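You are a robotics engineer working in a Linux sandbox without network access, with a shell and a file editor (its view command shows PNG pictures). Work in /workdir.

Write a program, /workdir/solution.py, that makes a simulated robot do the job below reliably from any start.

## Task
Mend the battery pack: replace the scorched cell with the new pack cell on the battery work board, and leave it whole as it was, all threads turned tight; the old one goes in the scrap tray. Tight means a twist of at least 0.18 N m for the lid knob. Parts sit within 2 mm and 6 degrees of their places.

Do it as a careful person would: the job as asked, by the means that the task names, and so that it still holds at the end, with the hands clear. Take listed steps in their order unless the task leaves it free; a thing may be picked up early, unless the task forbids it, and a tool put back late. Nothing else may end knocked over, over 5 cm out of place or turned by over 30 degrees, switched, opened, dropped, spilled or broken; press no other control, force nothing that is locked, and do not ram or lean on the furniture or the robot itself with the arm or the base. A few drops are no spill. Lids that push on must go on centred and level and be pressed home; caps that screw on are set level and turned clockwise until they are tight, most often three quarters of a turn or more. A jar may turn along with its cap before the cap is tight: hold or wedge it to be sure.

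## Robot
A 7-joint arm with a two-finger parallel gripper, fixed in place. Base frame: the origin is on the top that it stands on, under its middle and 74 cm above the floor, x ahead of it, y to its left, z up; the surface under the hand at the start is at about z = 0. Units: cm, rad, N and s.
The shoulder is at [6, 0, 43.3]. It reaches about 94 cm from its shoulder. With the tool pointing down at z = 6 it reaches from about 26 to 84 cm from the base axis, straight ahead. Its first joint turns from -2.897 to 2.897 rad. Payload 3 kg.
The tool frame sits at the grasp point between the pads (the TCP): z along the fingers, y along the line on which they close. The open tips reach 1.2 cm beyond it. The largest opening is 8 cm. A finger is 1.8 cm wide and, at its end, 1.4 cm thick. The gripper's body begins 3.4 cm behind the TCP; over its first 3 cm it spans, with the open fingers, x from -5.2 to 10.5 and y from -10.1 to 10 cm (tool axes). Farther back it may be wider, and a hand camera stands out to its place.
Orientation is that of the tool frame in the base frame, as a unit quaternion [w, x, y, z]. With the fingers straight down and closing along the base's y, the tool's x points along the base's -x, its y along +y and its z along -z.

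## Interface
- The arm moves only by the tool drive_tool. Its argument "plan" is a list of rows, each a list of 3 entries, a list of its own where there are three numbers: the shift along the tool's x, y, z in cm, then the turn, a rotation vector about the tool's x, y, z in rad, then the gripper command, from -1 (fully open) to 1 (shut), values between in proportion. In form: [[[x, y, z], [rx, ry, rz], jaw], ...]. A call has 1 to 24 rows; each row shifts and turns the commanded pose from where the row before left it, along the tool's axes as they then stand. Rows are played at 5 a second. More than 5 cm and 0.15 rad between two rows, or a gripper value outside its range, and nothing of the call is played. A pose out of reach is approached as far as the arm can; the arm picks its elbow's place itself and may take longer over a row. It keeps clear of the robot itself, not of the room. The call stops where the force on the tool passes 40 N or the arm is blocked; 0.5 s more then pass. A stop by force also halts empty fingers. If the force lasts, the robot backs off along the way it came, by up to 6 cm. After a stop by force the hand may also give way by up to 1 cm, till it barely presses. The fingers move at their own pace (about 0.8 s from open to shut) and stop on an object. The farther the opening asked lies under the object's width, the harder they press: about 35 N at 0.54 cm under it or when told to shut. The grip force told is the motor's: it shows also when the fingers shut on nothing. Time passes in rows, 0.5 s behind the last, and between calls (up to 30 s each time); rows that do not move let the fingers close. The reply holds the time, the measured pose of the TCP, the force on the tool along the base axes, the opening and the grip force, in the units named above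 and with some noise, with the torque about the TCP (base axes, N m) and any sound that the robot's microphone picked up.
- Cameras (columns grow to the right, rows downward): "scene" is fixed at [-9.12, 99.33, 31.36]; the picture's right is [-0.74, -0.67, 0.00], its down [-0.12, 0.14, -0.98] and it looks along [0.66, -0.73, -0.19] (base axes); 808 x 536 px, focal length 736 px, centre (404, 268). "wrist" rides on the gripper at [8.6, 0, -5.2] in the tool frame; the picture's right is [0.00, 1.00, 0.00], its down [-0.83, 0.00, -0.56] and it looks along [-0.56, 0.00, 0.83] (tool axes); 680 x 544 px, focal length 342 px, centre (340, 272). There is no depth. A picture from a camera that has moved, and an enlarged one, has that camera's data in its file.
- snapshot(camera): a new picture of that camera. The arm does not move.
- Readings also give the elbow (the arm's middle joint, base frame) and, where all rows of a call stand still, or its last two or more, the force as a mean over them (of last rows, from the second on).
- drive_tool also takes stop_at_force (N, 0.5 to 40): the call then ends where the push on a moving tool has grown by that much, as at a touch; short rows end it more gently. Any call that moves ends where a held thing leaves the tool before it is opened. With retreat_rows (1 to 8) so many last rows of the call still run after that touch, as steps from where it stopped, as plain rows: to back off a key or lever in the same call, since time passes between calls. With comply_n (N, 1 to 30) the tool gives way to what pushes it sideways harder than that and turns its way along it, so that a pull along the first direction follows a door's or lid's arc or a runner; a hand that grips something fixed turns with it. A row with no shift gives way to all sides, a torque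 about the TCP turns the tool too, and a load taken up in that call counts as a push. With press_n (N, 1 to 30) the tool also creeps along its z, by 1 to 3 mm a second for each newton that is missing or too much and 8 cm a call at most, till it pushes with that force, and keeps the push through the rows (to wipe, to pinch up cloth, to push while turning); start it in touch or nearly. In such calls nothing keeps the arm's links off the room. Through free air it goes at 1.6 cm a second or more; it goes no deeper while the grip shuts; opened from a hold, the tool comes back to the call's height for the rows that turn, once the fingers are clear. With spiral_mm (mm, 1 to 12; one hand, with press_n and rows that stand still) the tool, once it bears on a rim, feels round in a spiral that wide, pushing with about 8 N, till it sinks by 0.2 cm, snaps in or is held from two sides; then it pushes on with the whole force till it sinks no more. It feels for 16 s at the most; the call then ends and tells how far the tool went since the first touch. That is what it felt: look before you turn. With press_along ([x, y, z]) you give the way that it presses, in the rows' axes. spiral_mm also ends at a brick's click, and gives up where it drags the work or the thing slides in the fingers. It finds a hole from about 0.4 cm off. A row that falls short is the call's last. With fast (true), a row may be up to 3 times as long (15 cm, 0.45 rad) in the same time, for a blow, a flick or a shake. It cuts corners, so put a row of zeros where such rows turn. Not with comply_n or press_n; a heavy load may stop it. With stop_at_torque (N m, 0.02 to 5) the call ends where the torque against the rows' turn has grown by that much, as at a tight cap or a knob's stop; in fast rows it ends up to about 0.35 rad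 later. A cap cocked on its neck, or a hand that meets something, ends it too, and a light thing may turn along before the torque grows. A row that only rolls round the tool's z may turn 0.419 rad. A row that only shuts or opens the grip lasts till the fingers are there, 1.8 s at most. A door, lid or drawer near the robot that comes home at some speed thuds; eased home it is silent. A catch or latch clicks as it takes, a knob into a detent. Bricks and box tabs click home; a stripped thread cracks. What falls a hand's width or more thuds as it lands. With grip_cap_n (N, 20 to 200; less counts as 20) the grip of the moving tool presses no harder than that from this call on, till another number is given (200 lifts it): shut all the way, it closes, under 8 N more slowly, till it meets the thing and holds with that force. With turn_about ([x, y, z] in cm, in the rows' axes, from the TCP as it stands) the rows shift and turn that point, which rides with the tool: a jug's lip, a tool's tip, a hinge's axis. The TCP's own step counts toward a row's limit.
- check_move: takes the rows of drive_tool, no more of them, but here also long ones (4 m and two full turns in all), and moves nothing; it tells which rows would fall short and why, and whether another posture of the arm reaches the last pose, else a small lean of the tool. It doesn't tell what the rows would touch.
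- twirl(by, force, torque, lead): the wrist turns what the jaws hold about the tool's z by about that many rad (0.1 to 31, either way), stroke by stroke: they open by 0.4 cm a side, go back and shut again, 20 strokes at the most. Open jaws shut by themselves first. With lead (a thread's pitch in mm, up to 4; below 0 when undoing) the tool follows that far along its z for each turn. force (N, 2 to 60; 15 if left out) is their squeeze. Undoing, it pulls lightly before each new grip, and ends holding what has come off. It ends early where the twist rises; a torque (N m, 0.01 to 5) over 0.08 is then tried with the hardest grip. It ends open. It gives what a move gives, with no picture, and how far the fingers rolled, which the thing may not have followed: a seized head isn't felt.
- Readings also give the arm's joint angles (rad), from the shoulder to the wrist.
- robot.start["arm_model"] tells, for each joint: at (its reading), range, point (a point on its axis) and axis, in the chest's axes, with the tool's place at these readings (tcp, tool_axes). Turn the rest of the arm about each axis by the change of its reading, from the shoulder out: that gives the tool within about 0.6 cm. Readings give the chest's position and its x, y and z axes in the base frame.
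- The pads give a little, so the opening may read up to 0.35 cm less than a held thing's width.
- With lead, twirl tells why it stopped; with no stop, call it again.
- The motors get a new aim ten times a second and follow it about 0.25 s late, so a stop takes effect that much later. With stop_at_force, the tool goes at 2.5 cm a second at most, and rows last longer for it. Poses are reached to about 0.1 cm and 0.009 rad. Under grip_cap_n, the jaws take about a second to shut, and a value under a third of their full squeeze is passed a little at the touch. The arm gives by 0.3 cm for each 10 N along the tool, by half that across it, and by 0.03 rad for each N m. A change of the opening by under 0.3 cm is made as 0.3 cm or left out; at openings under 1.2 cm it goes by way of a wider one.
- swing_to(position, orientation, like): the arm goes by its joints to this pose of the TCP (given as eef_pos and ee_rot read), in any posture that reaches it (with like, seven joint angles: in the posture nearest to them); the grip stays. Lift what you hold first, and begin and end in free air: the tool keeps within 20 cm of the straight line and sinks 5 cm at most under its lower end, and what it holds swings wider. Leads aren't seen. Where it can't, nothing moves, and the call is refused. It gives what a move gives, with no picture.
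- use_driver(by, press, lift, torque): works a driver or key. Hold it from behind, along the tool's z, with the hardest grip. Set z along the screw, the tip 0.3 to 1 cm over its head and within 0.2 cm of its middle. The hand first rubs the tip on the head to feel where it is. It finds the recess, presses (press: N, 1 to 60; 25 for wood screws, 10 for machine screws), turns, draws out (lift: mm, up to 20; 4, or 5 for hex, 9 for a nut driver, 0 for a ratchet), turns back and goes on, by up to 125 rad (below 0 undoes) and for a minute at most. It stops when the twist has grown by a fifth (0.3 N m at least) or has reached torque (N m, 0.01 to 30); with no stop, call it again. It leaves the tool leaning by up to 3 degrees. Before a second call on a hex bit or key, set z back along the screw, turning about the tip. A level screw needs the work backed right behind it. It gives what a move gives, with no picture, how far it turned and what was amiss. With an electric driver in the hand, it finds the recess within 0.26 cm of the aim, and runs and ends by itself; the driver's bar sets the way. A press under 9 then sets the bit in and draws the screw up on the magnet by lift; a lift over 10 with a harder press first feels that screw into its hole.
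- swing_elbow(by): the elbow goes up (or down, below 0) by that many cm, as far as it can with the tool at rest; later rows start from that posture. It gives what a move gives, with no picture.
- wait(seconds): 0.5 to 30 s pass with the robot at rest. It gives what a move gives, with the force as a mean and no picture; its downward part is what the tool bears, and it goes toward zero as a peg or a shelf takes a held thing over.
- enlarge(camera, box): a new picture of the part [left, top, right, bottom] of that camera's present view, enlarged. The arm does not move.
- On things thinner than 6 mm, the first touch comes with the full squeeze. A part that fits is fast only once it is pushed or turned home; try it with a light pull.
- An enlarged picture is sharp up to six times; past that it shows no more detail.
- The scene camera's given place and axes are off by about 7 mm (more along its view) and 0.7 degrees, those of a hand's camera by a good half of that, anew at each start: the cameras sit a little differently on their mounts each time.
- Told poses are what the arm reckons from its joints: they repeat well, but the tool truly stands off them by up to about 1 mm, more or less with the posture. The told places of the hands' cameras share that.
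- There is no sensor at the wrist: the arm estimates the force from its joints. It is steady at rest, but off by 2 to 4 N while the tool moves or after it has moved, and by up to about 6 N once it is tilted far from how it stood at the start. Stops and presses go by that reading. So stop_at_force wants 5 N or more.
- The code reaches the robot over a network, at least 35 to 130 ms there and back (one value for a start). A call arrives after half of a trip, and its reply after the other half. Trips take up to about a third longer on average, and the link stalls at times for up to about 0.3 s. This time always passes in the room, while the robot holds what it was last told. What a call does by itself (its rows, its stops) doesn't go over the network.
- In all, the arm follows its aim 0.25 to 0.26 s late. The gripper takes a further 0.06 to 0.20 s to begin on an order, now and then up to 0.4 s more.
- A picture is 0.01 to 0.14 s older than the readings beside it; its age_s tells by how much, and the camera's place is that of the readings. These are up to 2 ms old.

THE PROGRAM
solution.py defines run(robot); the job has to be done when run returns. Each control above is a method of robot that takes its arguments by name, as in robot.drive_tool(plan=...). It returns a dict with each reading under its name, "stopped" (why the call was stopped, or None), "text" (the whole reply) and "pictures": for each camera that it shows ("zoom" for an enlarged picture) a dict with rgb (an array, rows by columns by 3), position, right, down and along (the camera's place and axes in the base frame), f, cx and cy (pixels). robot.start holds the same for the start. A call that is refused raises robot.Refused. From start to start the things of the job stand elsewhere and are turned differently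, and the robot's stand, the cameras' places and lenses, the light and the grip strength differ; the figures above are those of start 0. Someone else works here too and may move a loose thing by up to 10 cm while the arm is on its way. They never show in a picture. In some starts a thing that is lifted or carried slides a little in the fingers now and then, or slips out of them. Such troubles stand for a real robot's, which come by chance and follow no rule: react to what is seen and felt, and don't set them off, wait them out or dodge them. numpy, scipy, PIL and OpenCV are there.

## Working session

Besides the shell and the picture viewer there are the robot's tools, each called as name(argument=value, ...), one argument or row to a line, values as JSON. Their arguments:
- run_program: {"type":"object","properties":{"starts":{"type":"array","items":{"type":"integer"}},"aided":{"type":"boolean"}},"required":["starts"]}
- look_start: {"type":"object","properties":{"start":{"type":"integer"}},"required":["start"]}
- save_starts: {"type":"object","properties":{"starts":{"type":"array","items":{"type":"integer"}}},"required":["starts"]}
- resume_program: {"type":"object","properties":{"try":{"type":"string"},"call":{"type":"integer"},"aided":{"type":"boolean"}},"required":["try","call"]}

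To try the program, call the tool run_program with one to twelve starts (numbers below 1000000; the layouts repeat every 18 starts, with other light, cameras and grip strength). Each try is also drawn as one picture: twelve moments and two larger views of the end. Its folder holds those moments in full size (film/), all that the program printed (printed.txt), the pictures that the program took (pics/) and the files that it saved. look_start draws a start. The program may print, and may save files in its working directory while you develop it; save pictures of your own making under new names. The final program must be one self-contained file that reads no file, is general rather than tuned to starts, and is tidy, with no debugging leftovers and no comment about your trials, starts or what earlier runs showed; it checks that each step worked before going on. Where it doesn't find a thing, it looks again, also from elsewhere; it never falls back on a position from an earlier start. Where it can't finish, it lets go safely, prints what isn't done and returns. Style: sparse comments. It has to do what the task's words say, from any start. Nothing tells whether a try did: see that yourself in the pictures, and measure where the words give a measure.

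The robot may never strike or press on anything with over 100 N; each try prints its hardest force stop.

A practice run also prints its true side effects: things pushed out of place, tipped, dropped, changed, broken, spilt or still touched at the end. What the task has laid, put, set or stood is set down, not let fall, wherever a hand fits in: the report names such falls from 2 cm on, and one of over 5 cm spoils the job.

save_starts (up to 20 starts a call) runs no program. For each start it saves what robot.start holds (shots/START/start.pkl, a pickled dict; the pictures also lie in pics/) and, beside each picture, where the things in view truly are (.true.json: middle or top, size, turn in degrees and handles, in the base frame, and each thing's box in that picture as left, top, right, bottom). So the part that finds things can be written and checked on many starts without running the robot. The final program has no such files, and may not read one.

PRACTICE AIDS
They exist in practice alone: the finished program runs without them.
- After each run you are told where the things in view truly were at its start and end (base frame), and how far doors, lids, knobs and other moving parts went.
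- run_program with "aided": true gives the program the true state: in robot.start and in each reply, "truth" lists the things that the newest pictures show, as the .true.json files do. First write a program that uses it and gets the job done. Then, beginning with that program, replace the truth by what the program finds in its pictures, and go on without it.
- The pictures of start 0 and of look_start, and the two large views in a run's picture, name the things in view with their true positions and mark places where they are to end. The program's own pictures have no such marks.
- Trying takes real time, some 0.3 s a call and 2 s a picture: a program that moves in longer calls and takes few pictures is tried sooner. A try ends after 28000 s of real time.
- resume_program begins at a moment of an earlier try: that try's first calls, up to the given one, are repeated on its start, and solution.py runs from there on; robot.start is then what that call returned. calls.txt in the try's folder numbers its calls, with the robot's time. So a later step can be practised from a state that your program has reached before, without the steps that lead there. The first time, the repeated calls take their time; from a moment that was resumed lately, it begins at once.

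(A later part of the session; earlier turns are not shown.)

```bash
cd /workdir && ls && cat build.sh && wc -l src/* && cat src/a_geom.py
```

```text
__pycache__
build.sh
cams.pkl
dv.py
mont.py
old
pics
pr.py
rp.py
runs
shots
solution.py
src
start0
t1.py
t10.py
t11.py
t2.py
t3.py
t4.py
t5.py
t6.py
t7.py
t8.py
t9.py
tr.py
v
x1.py
x2.py
xlib.py
#!/bin/bash
cd /workdir; cat src/a_geom.py src/b_see.py src/c_arm.py src/d_job.py > solution.py
[ "$1" = final ] || cat src/z_dev.py >> solution.py
python3 -m pyflakes solution.py 2>/dev/null; python3 -m py_compile solution.py; wc -l solution.py
  258 src/a_geom.py
  307 src/b_see.py
  201 src/c_arm.py
  741 src/d_job.py
  263 src/d_world.py
   66 src/z_dev.py
 1836 total
"""Mends the battery pack: opens it, swaps the scorched cell for the new one and closes it tight."""
from itertools import product
from operator import itemgetter

import cv2
import numpy as np
from scipy import ndimage
from scipy.spatial.transform import Rotation

TURN = 2 * np.pi
inv = np.linalg.inv
norm = np.linalg.norm
first = itemgetter(0)


# Geometry: poses are 4 x 4 matrices, lengths are in cm.

def frame(p=(0, 0, 0), R=np.eye(3)):
    T = np.eye(4)
    T[:3, :3], T[:3, 3] = R, p
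    return T


def twist(v):
    return frame(v[:3], cv2.Rodrigues(np.array(v[3:], float))[0])


def untwist(T):
    return np.r_[T[:3, 3], Rotation.from_matrix(T[:3, :3]).as_rotvec()]


def flat(x=0., y=0., z=0., yaw=0.):
    return twist([x, y, z, 0, 0, yaw])


def pitch(angle):
    return twist([0, 0, 0, 0, angle, 0])


def apply(T, P):
    return np.asarray(P, float) @ T[:3, :3].T + T[:3, 3]


def wrap(angle, period=TURN):
    return (angle + period / 2) % period - period / 2


def heading(T):
    return np.arctan2(-T[0, 1], T[1, 1])


def tilt(T):
    return np.arccos(np.clip(T[2, 2], -1, 1))


def unit(v):
    return v / np.maximum(norm(v, axis=-1, keepdims=True), 1e-9)


def ramp(x, low, high):
    return np.clip((x - low) / (high - low), 0, 1)


def lift(xy, z):
    return np.c_[xy, np.broadcast_to(z, len(xy))]


def circle(radius, count=24, centre=(0, 0)):
    a = np.arange(count) * TURN / count
    return np.c_[radius * np.cos(a), radius * np.sin(a)] + centre


def rectangle(length, width, centre=(0, 0)):
    return np.array([[-1, -1], [1, -1], [1, 1], [-1, 1]]) * [length / 2, width / 2] + centre


# Colours, with the white balance set so that the lid is neutral.

def chroma(rgb):
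    log = np.log(np.maximum(rgb, 0) + 6)
    return log[..., 0] - log[..., 1], log[..., 2] - log[..., 1]


def near(u, v, centre, radius):
    return ramp(np.hypot(u - centre[0], v - centre[1]), 1.25 * radius, .75 * radius)


BOARD_RGB = np.array([117., 131., 120.])
COLOURS = {
    'red': lambda u, v: ramp(u, .42, .7) * ramp(v, -.5, -.3) * ramp(v, .45, .3),
    'orange': lambda u, v: ramp(u, .5, .65) * ramp(v, -.5, -.75),
    'yellow': lambda u, v: ramp(u, .6, .5) * ramp(u, -.2, 0) * ramp(v, -.7, -1.),
    'purple': lambda u, v: ramp(u, .1, .3) * ramp(v, .25, .5),
    'green': lambda u, v: ramp(u, -.3, -.6) * ramp(v, .1, -.1),
    'brown': lambda u, v: ramp(u, .28, .4) * ramp(u, .85, .7) * ramp(v, -.05, -.15) * ramp(v, -.75, -.6),
    'grey': lambda u, v: near(u, v, (.02, 0), .085),
    'board': lambda u, v: near(u, v, (-.11, -.085), .075),
    'wood': lambda u, v: near(u, v, (.21, -.33), .16),
    'cool': lambda u, v: ramp(u - v, .33, .2) * near(u, v, (-.1, -.1), .3),
}


def share(rgb, colour):
    return COLOURS[colour](*chroma(rgb))


# Shapes

class Prism:
    """A counter-clockwise outline drawn out from z0 to z1."""

    def __init__(self, outline, z0, z1, colour=None, step=.3):
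        self.outline, self.z0, self.z1, self.colour = outline, z0, z1, colour
        self.low, self.high = np.r_[outline.min(0), z0], np.r_[outline.max(0), z1]
        run = np.roll(outline, -1, 0) - outline
        self.along = unit(run)
        self.out = self.along[:, ::-1] * [1, -1]
        counts = np.ceil(norm(run, axis=1) / step).astype(int)
        self.side = np.repeat(np.arange(len(run)), counts)
        part = np.concatenate([(np.arange(n) + .5) / n for n in counts])
        self.rim = outline[self.side] + part[:, None] * run[self.side]
        count = int(np.ceil((z1 - z0) / step))
        self.levels = z0 + (np.arange(count) + .5) / count * (z1 - z0)

    def contour(self, eye):
        """Rows of point, tangent and outward direction along the silhouette."""
        facing = ((eye[:2] - self.outline) * self.out).sum(1) > 0
        rows = []
        for z, up in ((self.z1, 1), (self.z0, -1)):
            on = facing[self.side] != (up * (eye[2] - z) > 0)
            side = self.side[on]
            rows.append(np.c_[lift(self.rim[on], z), lift(self.along[side], 0), lift(self.out[side], up)])
        for i in np.flatnonzero(facing != np.roll(facing, 1)):
            out = self.out[i] + self.out[i - 1]
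            rows.append([[*self.outline[i], z, 0, 0, 1, *out, 0] for z in self.levels])
        return np.vstack(rows)

    def skin(self):
        step = .4 if max(self.high - self.low) < 20 else 1.
        x, y = np.meshgrid(*(np.arange(a + step / 2, b, step) for a, b in zip(self.low[:2], self.high[:2])))
        face = np.c_[x.ravel(), y.ravel()]
        face = face[(((face[:, None] - self.outline) * self.out).sum(2) < 0).all(1)]
        rim = self.rim[::1 + len(self.outline) // 16]
        return np.vstack([lift(np.vstack([face, rim]), z) for z in (self.z0, self.z1)]
                         + [lift(rim[::2], z) for z in self.levels[1::2]])

    def hides(self, eye, P, margin=.12):
        ray = P - eye
        ray = ray - .3 * unit(ray) + 1e-9
        grow = np.array([margin, margin, 0])
        a, b = (self.low - grow - eye) / ray, (self.high + grow - eye) / ray
        enter, leave = np.minimum(a, b).max(1), np.maximum(a, b).min(1)
        return (enter < leave) & (enter < 1) & (leave > 0)


class Mark:
    """The edge of a patch or hole in a face that looks up (1) or down (-1), darker or lighter than what is round it."""

    def __init__(self, outline, z, colour, facing=1):
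        edge = Prism(outline, z, z + .1)
        self.z, self.colour, self.facing = z, colour, facing
        self.rows = np.c_[lift(edge.rim, z), lift(edge.along[edge.side], 0), lift(edge.out[edge.side], 0)]

    def contour(self, eye):
        return self.rows[self.facing * (eye[2] - self.z) > .2 * norm(eye - self.rows[:, :3], axis=1)]


class Shape:
    """Prisms with their marks. A turn about z by 1 / order of the circle leaves the thing as it was.

    holds: heights of the TCP for the usual grasp, from above and across width.
    pinches: further places to grip, as a frame whose y is the closing line, with the width there.
    turns: quarter turns from upright when x, y, z or -z points up; None where it cannot rest so.
    """

    def __init__(self, prisms, marks=(), screws=(), order=1, width=0., holds=(), pinches=(), turns=(1, 1, 0, 2)):
        self.prisms, self.marks, self.screws = prisms, marks, np.reshape(screws, (-1, 3))
        self.order, self.width, self.holds, self.pinches, self.turns = order, width, holds, pinches, turns
        self.colours = {p.colour for p in prisms} - {None}
        self.corners = np.vstack([lift(p.outline, z) for p in prisms for z in (p.z0, p.z1)])
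        self.middle = (self.corners.min(0) + self.corners.max(0)) / 2
        self.radius = norm(self.corners - self.middle, axis=1).max()
        self.boxes = np.array([[p.low, p.high] for p in prisms])
        self.skin = np.vstack([p.skin() for p in prisms])

    def variants(self, T, most=8):
        count = min(self.order, most)
        return [T @ flat(yaw=TURN * i / count) for i in range(count)]

    def posed(self, p, attitude):
        """The pose that has the middle at p."""
        return flat(*p) @ frame(R=attitude[:3, :3]) @ flat(*-self.middle)

    def standing(self, T, z):
        """T raised or lowered to rest on the level z."""
        return flat(z=z - apply(T, self.corners)[:, 2].min()) @ T

    def turns_from_upright(self, T):
        axis = np.abs(T[2, :3]).argmax()
        return self.turns[axis + (axis == 2 and T[2, 2] < 0)]


def star(tip, valley, lobes=8, count=32):
    a = np.arange(count) * TURN / count
    return circle(1., count) * (tip - (tip - valley) * np.abs(np.sin(a * lobes / 2)))[:, None]


# Each shape has its origin under its middle. The case's is on the table, with x towards the tray's end.
BOARD_TOP, TRAY_FLOOR, STUD_TOP, SLOT_RIM, THREAD = 1.4, .4, 11.3, 6.1, .1
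STUDS, SLOTS = (-6.8, 6.8), 2.15 * np.arange(-2, 3)
CELL_SEAT, CONTACT_SEAT, LID_SEAT, KNOB_SEAT = 2.2, 8.7, 8.5, 10.7
CELL_LENGTH, CELL_RADIUS, KNOB_HEIGHT, LID_HEIGHT = 6.5, .9, 1.5, 2.2

ON_SIDE = twist([0, 0, 0, np.pi / 2, 0, 0])

KNOB = Shape([Prism(star(1.39, 1.19), .565, 1.47, 'red'), Prism(circle(.7, 16), 0, .565, 'red')],
             [Mark(circle(.31), KNOB_HEIGHT, 'dark'), Mark(circle(.34), 0, 'dark', -1)],
             order=8, width=2.65, holds=[1.6],
             pinches=[(flat(z=.85, yaw=np.pi / 8), 2.65), (flat(z=.75) @ ON_SIDE, 1.5)])
LID = Shape([Prism(rectangle(16.16, 3.59), 0, 2.17, 'grey')],
            [*(Mark(circle(.355, 24, (x, 0)), LID_HEIGHT, 'any') for x in STUDS),
             Mark(rectangle(15.6, 3), 0, 'dark', -1)],
            width=3.6, holds=[1.6], turns=(1, 2, 0, 2),
            pinches=[(flat(x, 0, 1.1) @ roll, width) for x in (0, -3.5, 3.5, -7, 7)
                     for roll, width in ((np.eye(4), 3.6), (ON_SIDE, 2.2))])
CONTACT = Shape([Prism(rectangle(15.14, 2.57), .2, .41, 'green'), Prism(rectangle(3.42, 1.56), .45, 1.44, 'yellow'),
                 Prism(rectangle(9.5, .9), 0, .2)],
                [*(Mark(circle(.37, 24, (x, 0)), .41, 'any') for x in STUDS),
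                 *(Mark(circle(.45, 24, (x, 0)), 0, 'any', -1) for x in SLOTS)],
                width=1.52, holds=[1.9], turns=(None, None, 0, 2),
                pinches=[(flat(z=1), 1.52), (flat(z=1, yaw=np.pi / 2), 3.4),
                         *((flat(x, 0, .45), 2.55) for x in (0, -3.5, 3.5, -6.5, 6.5))])
CELL, OLD_CELL = (
    Shape([Prism(circle(.91, 32), .1, 6.38, colour), Prism(circle(.7, 8), 0, CELL_LENGTH)], [mark],
          order=24, width=1.76, holds=[6.05, 6.7],
          pinches=[*((flat(z=z), 1.76) for z in (3.25, 4.8, 5.8, 1.7, .7)), (flat(z=3.25) @ ON_SIDE, 6.5)])
    for colour, mark in (('purple', Mark(circle(.68), 6.45, 'light')), ('brown', Mark(circle(.36), CELL_LENGTH, 'light'))))
CASE = Shape([Prism(rectangle(17.92, 6.3), 1.73, 1.88, 'grey'), Prism(rectangle(11.54, 2.98), 1.93, 6.02, 'dark'),
              *(Prism(circle(.3, 8, (x, 0)), 1.9, STUD_TOP) for x in STUDS)],
             screws=[[x, y, 2.01] for x in (-8.2, 8.2) for y in (-2.4, 2.4)])
TRAY = Shape([Prism(rectangle(12, 9), 0, 2.2, 'red')])
BENCH = Shape([Prism(rectangle(58, 20, (0, 5)), 0, BOARD_TOP), Prism(circle(1.7, 12, (-17, 0)), BOARD_TOP, 3.2),
               *(Prism(rectangle(10, .6, (0, y)), BOARD_TOP, 2.2) for y in (-3.7, 3.7)),
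               *(Prism(rectangle(.6, 5, (x, 0)), BOARD_TOP, 2.2) for x in (-9.5, 9.5))])
LEAFLET = np.array([[x, min(15.3 + .3 * rise, 24) + 2 * max(rise - 28, 0), min(rise, 28)]
                    for x in np.arange(-32, 32.1, 2) for rise in np.arange(0, 38, 1.5)])


class Body:
    def __init__(self, shape, T=None, name=''):
        self.shape, self.T, self.name = shape, T, name

    @property
    def middle(self):
        return apply(self.T, self.shape.middle)

    def turned_over(self):
        return self.shape.posed(self.middle, self.T @ ON_SIDE @ ON_SIDE)
```

```bash
cd /workdir && cat src/b_see.py
```

```text
# Seeing

MOUNT = frame([8.64, 0, -5.14], Rotation.from_rotvec([0, -.5972, 0]).as_matrix() @ [[0, -1, 0], [1, 0, 0], [0, 0, 1]])


def finger_boxes(opening):
    """Corners of the pads and shanks in the tool frame."""
    boxes = []
    for side in (-1, 1):
        for rings in (((1.25, -.05, 1.5, .95), (-1., -.05, 1.6, .95)), ((-.8, .3, 1.7, 1.), (-3.6, 1.2, 2.9, 1.15)),
                      ((-3.2, .6, 2.9, 1.2), (-4.5, 0, 2.9, 1.2))):
            boxes.append(np.array([[x, side * (opening / 2 + y), z]
                                   for z, inner, outer, half in rings for y in (inner, outer) for x in (-half, half)]))
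    return boxes


class Camera:
    def __init__(self):
        self.fix, self.gain = np.eye(4), np.ones(3, np.float32)


class View:
    def __init__(self, picture, camera, opening=None):
        axes = np.c_[picture['right'], picture['down'], picture['along']]
        self.told = frame(picture['position'], Rotation.from_matrix(axes).as_matrix())
        self.tool = self.told @ inv(MOUNT)
        self.raw, self.camera, self.opening = np.asarray(picture['rgb']), camera, opening
        self.f, self.centre = picture['f'], np.array([picture['cx'], picture['cy']]) - .5

    @property
    def T(self):
        return self.told @ self.camera.fix

    @property
    def rgb(self):
        return self.raw * self.camera.gain

    def pixels(self, P):
        depth = np.maximum(P[..., 2:], 1e-3)
        return np.clip(self.f * P[..., :2] / depth + self.centre, -2e4, 2e4)

    def project(self, P):
        return self.pixels(apply(inv(self.T), P))

    def on_level(self, uv, z):
        T = self.T
        ray = lift((np.reshape(uv, (-1, 2)) - self.centre) / self.f, 1) @ T[:3, :3].T
        return T[:3, 3] + ray * (z - T[2, 3]) / np.minimum(ray[:, 2:], -1e-6)

    def clear(self):
        """1 where no finger is in the way."""
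        mask = np.ones(self.raw.shape[:2], np.uint8)
        if self.opening is not None:
            for box in finger_boxes(self.opening):
                cv2.fillConvexPoly(mask, cv2.convexHull(self.project(apply(self.tool, box)).astype(np.int32)), 0)
        return cv2.erode(mask, np.ones((5, 5)), borderValue=0).astype(np.float32)

    def plan(self, image, T, xs, ys):
        """The image as it lies in the xy plane of T, with rows along ys."""
        x, y = np.meshgrid(xs, ys)
        return sample(image, self.project(apply(T, np.stack([x, y, 0 * x], -1))))

    def silhouette(self, body, shrink=1):
        mask = np.zeros(self.raw[::shrink, ::shrink].shape[:2], np.uint8)
        corners = (self.project(apply(body.T, body.shape.corners)) * 16 / shrink).round().astype(np.int32)
        for prism in np.split(corners, np.cumsum([2 * len(p.outline) for p in body.shape.prisms[:-1]], dtype=int)):
            cv2.fillConvexPoly(mask, cv2.convexHull(prism), 1, shift=4)
        return mask


def sample(image, uv):
    uv = np.asarray(uv, np.float32)
    grid = uv.reshape(len(uv), -1, 2)
    return cv2.remap(image, grid, None, cv2.INTER_LINEAR).reshape(uv.shape[:-1] + image.shape[2:])


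def in_sight(view, clear, P, bodies, own=None):
    seen = sample(clear, view.project(P)) > .99
    for body in bodies:
        back = inv(body.T)
        eye, local = apply(back, view.T[:3, 3]), apply(back, P)
        for prism in body.shape.prisms:
            if prism is not own:
                seen &= ~prism.hides(eye, local)
    return seen


def trace(rgb, uv, normal, colour, reach):
    """Looks along each normal for the edge of that colour; gives its offset and how clear it is."""
    steps = np.arange(-np.ceil(reach) - 4.5, np.ceil(reach) + 3.1, .5)
    line = uv[:, None] + steps[:, None] * normal[:, None]
    profile = sum(sample(rgb, line + k * normal[:, None, ::-1] * [-1, 1]) for k in (-1, 0, 1)) / 3
    deep, profile, steps = profile[:, :-11], profile[:, 3:], steps[3:]
    inside, outside = (profile[:, :-8] + profile[:, 1:-7]) / 2, (profile[:, 8:] + profile[:, 7:-1]) / 2
    slope = norm(profile[:, 5:-3] - profile[:, 3:-5], axis=2)
    steps = steps[4:-4]
    ratio = np.log((inside.sum(2) + 20) / (outside.sum(2) + 20))
    if colour in COLOURS:
        contrast = .5 * ramp(np.abs(ratio), .15, .4) * (colour == 'grey')
        gate = np.maximum(share(inside, colour), .7 * share(deep, colour))
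        gate *= np.maximum(1 - share(outside, colour), contrast)
    else:
        gate = ramp({'dark': -ratio, 'light': ratio, 'any': np.abs(ratio)}[colour], .04, .2)
    score = np.sqrt(slope) * gate * np.exp(-.5 * (steps / (.7 * reach + .5)) ** 2)
    best = score.argmax(1)
    rows = np.arange(len(uv))
    peak = np.maximum(slope - .4 * slope[rows, best, None], 0) * (np.abs(steps - steps[best, None]) <= 1.5) + 1e-9
    return (peak * steps).sum(1) / peak.sum(1), gate[rows, best] * ramp(slope[rows, best], 3, 12)


def find_screw(view, grey, T, point, reach):
    steps = np.arange(-1.2, 1.21, .03)
    patch = np.log(view.plan(grey, T @ flat(*point), steps, steps) + 10)
    blob = cv2.GaussianBlur(patch, (0, 0), 7) - cv2.GaussianBlur(patch, (0, 0), 3.5)
    x, y = np.meshgrid(steps, steps)
    i, j = np.unravel_index(np.argmax(blob * (np.hypot(x, y) < reach)), blob.shape)
    peak = np.maximum(blob - .6 * blob[i, j], 0) * (np.hypot(x - x[i, j], y - y[i, j]) < .2) + 1e-12
    spot = point + [(peak * x).sum() / peak.sum(), (peak * y).sum() / peak.sum(), 0]
    return view.project(apply(T, spot)), ramp(blob[i, j], .03, .08)


def observe(view, body, others, reach):
    """Rows of model point, pixel found, normal and weight, and the number of points in sight."""
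    rgb, clear, T = view.rgb, view.clear(), body.T
    eye = apply(inv(T), view.T[:3, 3])
    rows, expected = [np.zeros((0, 8))], 0
    for part in (*body.shape.prisms, *body.shape.marks):
        edge = part.contour(eye) if part.colour else ()
        if len(edge):
            edge = edge[in_sight(view, clear, apply(T, edge[:, :3]), others, part)
                        & in_sight(view, clear, apply(T, edge[:, :3]), [body] * isinstance(part, Prism), part)]
        if not len(edge):
            continue
        uv, ahead, out = (view.project(apply(T, edge[:, :3] + d)) for d in (0, .02 * edge[:, 3:6], .02 * edge[:, 6:]))
        normal = unit(ahead - uv)[:, ::-1] * [-1, 1]
        normal *= np.sign(((out - uv) * normal).sum(1))[:, None]
        scale = view.f / np.median(norm(edge[:, :3] - eye, axis=1))
        span = min(reach, .2) if isinstance(part, Mark) else reach
        offset, weight = trace(rgb, uv, normal, part.colour, max(1.5, span * scale))
        rows.append(np.c_[edge[:, :3], uv + offset[:, None] * normal, normal, weight])
        expected += len(edge)
    for point in body.shape.screws:
        if in_sight(view, clear, apply(T, point + lift(circle(.5, 6), .05)), [body, *others]).all():
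            uv, weight = find_screw(view, rgb.mean(2), T, point, min(reach + .1, .45))
            rows.append(np.array([[*point, *uv, *normal, weight] for normal in np.eye(2)] * 12))
            expected += 24
    return np.vstack(rows), expected


def fit(views, loose, others=(), reaches=(.5, .25, .12, .06), camera_slack=None):
    """Shifts bodies till their edges match the views; gives the share of each one's edges that do.

    loose holds a body, how far each of its six coordinates may be off, and optionally the frame that these refer to.
    """
    bodies = [entry[0] for entry in loose]
    pivots = [entry[2] if len(entry) > 2 else entry[0].T for entry in loose]
    tails = [inv(pivot) @ body.T for pivot, body in zip(pivots, bodies)]
    camera, first_fix = views[0].camera, views[0].camera.fix
    slack = np.array([entry[1] for entry in loose] + [camera_slack or [0] * 6], float)
    x = np.zeros(np.count_nonzero(slack))

    def place(x):
        v = slack.copy()
        v[slack > 0] *= x
        for body, pivot, tail, step in zip(bodies, pivots, tails, v):
            body.T = pivot @ twist(step) @ tail
        camera.fix = first_fix @ twist(v[-1])

    def misses(x):
        place(x)
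        return np.concatenate([((view.project(apply(body.T, rows[:, :3])) - rows[:, 3:5]) * rows[:, 5:7]).sum(1)
                               for view, body, rows, _ in seen])

    for reach in reaches:
        seen = [(view, body, *observe(view, body, [b for b in (*bodies, *others) if b is not body], reach))
                for view in views for body in bodies]
        weight = np.concatenate([rows[:, 7] for _, _, rows, _ in seen])
        for spread in (max(1., 12 * reach), max(.7, 6 * reach), .7):
            miss = misses(x)
            J = np.stack([(misses(x + 1e-3 * step) - miss) / 1e-3 for step in np.eye(len(x))], 1)
            w = weight / (1 + (miss / spread) ** 2)
            x = x - np.linalg.solve(J.T @ (w[:, None] * J) + np.eye(len(x)), J.T @ (w * miss) + x)
    good = (np.abs(misses(x)) < 1.2) * (weight > .3)
    owner = np.concatenate([np.full(len(rows), bodies.index(body)) for _, body, rows, _ in seen])
    return [good[owner == i].sum() / max(20, sum(n for _, b, _, n in seen if b is body)) for i, body in enumerate(bodies)]


class Patches:
    """The patches of a shape's colours in a view, at half size, leaving out what the known things explain."""

    def __init__(self, view, shape, known):
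        rgb, valid = view.rgb, view.clear()[::2, ::2] > 0
        mask = cv2.GaussianBlur(np.max([share(rgb, colour) for colour in shape.colours], 0), (0, 0), 2)[::2, ::2] > .45
        mask = ndimage.binary_fill_holes(ndimage.binary_opening(mask) if shape is LID else mask)
        for body in known:
            free = cv2.dilate(view.silhouette(body, 2), np.ones((5, 5))) == 0
            if body.shape.colours & shape.colours:
                valid &= free
            elif body.shape is not BENCH:
                valid &= free | mask
        self.view, self.valid = view, valid.astype(np.uint8)
        _, self.labels, stats, self.centres = cv2.connectedComponentsWithStats((mask & valid).astype(np.uint8))
        self.areas = np.r_[0, stats[1:, cv2.CC_STAT_AREA]]
        self.support = np.where(cv2.dilate(np.float32(self.labels > 0), np.ones((7, 7))) > 0, 1, self.valid * -1.)

    def compare(self, body):
        """The areas shared and covered by the body's silhouette and the patches it meets, and their offset."""
        drawn = self.view.silhouette(body, 2) & self.valid
        counts = np.bincount(self.labels[drawn > 0], minlength=len(self.areas))
        areas, shared = self.areas * (counts > .1 * np.minimum(self.areas, counts.sum())), counts[1:].sum()
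        if not areas.any():
            return 0, counts.sum(), None
        moments = cv2.moments(drawn)
        offset = areas @ self.centres / areas.sum() - np.array([moments['m10'], moments['m01']]) / moments['m00']
        return shared, max(areas.sum(), shared) + counts[0], 2 * offset


def whereabouts(patches, shape, level, allowed):
    """Points on things of the shape's colour, likeliest first."""
    found = []
    for own in patches:
        view = own.view
        for label in np.flatnonzero(own.areas > 10):
            uv = 2 * own.centres[label]
            ground = level(view.on_level(uv, BOARD_TOP + 1)[0])
            heights = ground + np.arange(1, 12 - ground, .5)
            P = np.vstack([view.on_level(uv, z) for z in heights])
            support = sum(sample(np.float32(other.support), other.view.project(P) / 2) for other in patches) - .03 * heights
            p = P[support.argmax()]
            size = own.areas[label] * (2 * norm(p - view.T[:3, 3]) / view.f) ** 2 / np.prod(np.ptp(shape.corners, axis=0)) ** (2 / 3)
            if allowed(p) and .15 < size < 5:
                found.append((support.max() + min(size, 1), p))
    points = []
    for _, p in sorted(found, key=lambda entry: -entry[0]):
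        if all(norm(p - other) > 1.5 for other in points):
            points.append(p)
    return points


def overlay(patches, body, height_slack):
    """Shifts a body till its silhouettes lie on the patches; gives how well they then agree."""
    for _ in range(3):
        results = [own.compare(body) for own in patches]
        rows, offsets = [np.diag([.5, .5, 1 / height_slack])], [np.zeros(3)]
        for own, (_, _, offset) in zip(patches, results):
            if offset is not None:
                uv = own.view.project(body.middle + np.r_[np.zeros((1, 3)), .1 * np.eye(3)])
                rows.append(10 * (uv[1:] - uv[0]).T)
                offsets.append(offset)
        agreement = sum(r[0] for r in results) / max(sum(r[1] for r in results), 1)
        if agreement < .08:
            break
        body.T = flat(*np.linalg.lstsq(np.vstack(rows), np.concatenate(offsets), rcond=None)[0]) @ body.T
    return agreement


def attitudes(shape):
    """Ways for a loose thing to lie or lean, leaving out those that differ only by being upside down."""
    if shape is TRAY:
        leans = [np.eye(4)]
    elif shape.order > 1:
        leans = [pitch(angle) for angle in (np.pi / 2, -1.1, 1.1, -.6, .6)]
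    else:
        leans = [pitch(angle) @ roll for angle in (0, -.3, .3, -.65, .65, -1, 1, np.pi / 2) for roll in (np.eye(4), ON_SIDE)]
    yaws = np.arange(0, np.pi, min(.9 / shape.radius, .4))
    return [flat(yaw=yaw) @ lean for lean in leans for yaw in yaws] + [np.eye(4)] * (shape.order > 1)


def match_bench(view, around=None, step=.5):
    """The likeliest pose of the work board in one view, and its score."""
    rgb, clear = view.rgb, view.clear()
    reach = 130 if around is None else 40
    origin = np.zeros(2) if around is None else around[:2, 3]
    grid = np.arange(-reach, reach + .01, step)
    layers = {}
    for colour, z, bias in (('cool', BOARD_TOP, .5), ('orange', 2.4, 0), ('red', KNOB_SEAT + 1.1, 0)):
        image = cv2.GaussianBlur((share(rgb, colour) - bias) * clear, (0, 0), 1)
        layers[colour] = cv2.GaussianBlur(view.plan(image, flat(*origin, z), grid, grid), (0, 0), .4 / step)
    x, y = np.meshgrid(*[np.arange(-36, 36.01, step)] * 2)
    best = (-np.inf, None)
    yaws = np.arange(0, TURN, .05) if around is None else heading(around) + np.arange(-.1, .11, .01)
    for yaw in yaws:
        a, b = x * np.cos(yaw) + y * np.sin(yaw), y * np.cos(yaw) - x * np.sin(yaw)
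        board = (np.abs(a) < 29) & (np.abs(b - 5) < 10)
        border = (np.abs(a) < 33) & (b > -9) & (b < 14) & ~board
        knobs = np.hypot(np.abs(a) - STUDS[1], b)
        masks = {'cool': [(board, 1.5), (border, -1.5)],
                 'orange': [(np.hypot(a + 17, b) < 1.6, .7), ((np.abs(a) < 5) & (np.abs(np.abs(b) - 3.7) < .5), .7)],
                 'red': [(knobs < 1.2, 1.), ((np.abs(a) < 4) & (np.abs(b) < 1.2), -1.)]}
        score = sum(cv2.filter2D(layers[colour], -1, sum(w * m / m.sum() for m, w in parts).astype(np.float32),
                                 borderType=cv2.BORDER_CONSTANT) for colour, parts in masks.items())
        i, j = np.unravel_index(score.argmax(), score.shape)
        if score[i, j] > best[0]:
            best = (score[i, j], flat(origin[0] + grid[j], origin[1] + grid[i], 0, yaw))
    return best


def balance(view, bench):
    """Sets the camera's gains by the work board's colour."""
    xs, ys = np.arange(-27, 27.1), np.arange(5, 14.1)
    T = bench @ flat(z=BOARD_TOP)
    patch = view.plan(view.raw.astype(np.float32), T, xs, ys)
    patch = patch[(view.plan(view.clear(), T, xs, ys) > .99) & (share(patch, 'cool') > .3)]
    if len(patch) > 30:
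        view.camera.gain = (BOARD_RGB / np.median(patch, 0)).astype(np.float32)
```

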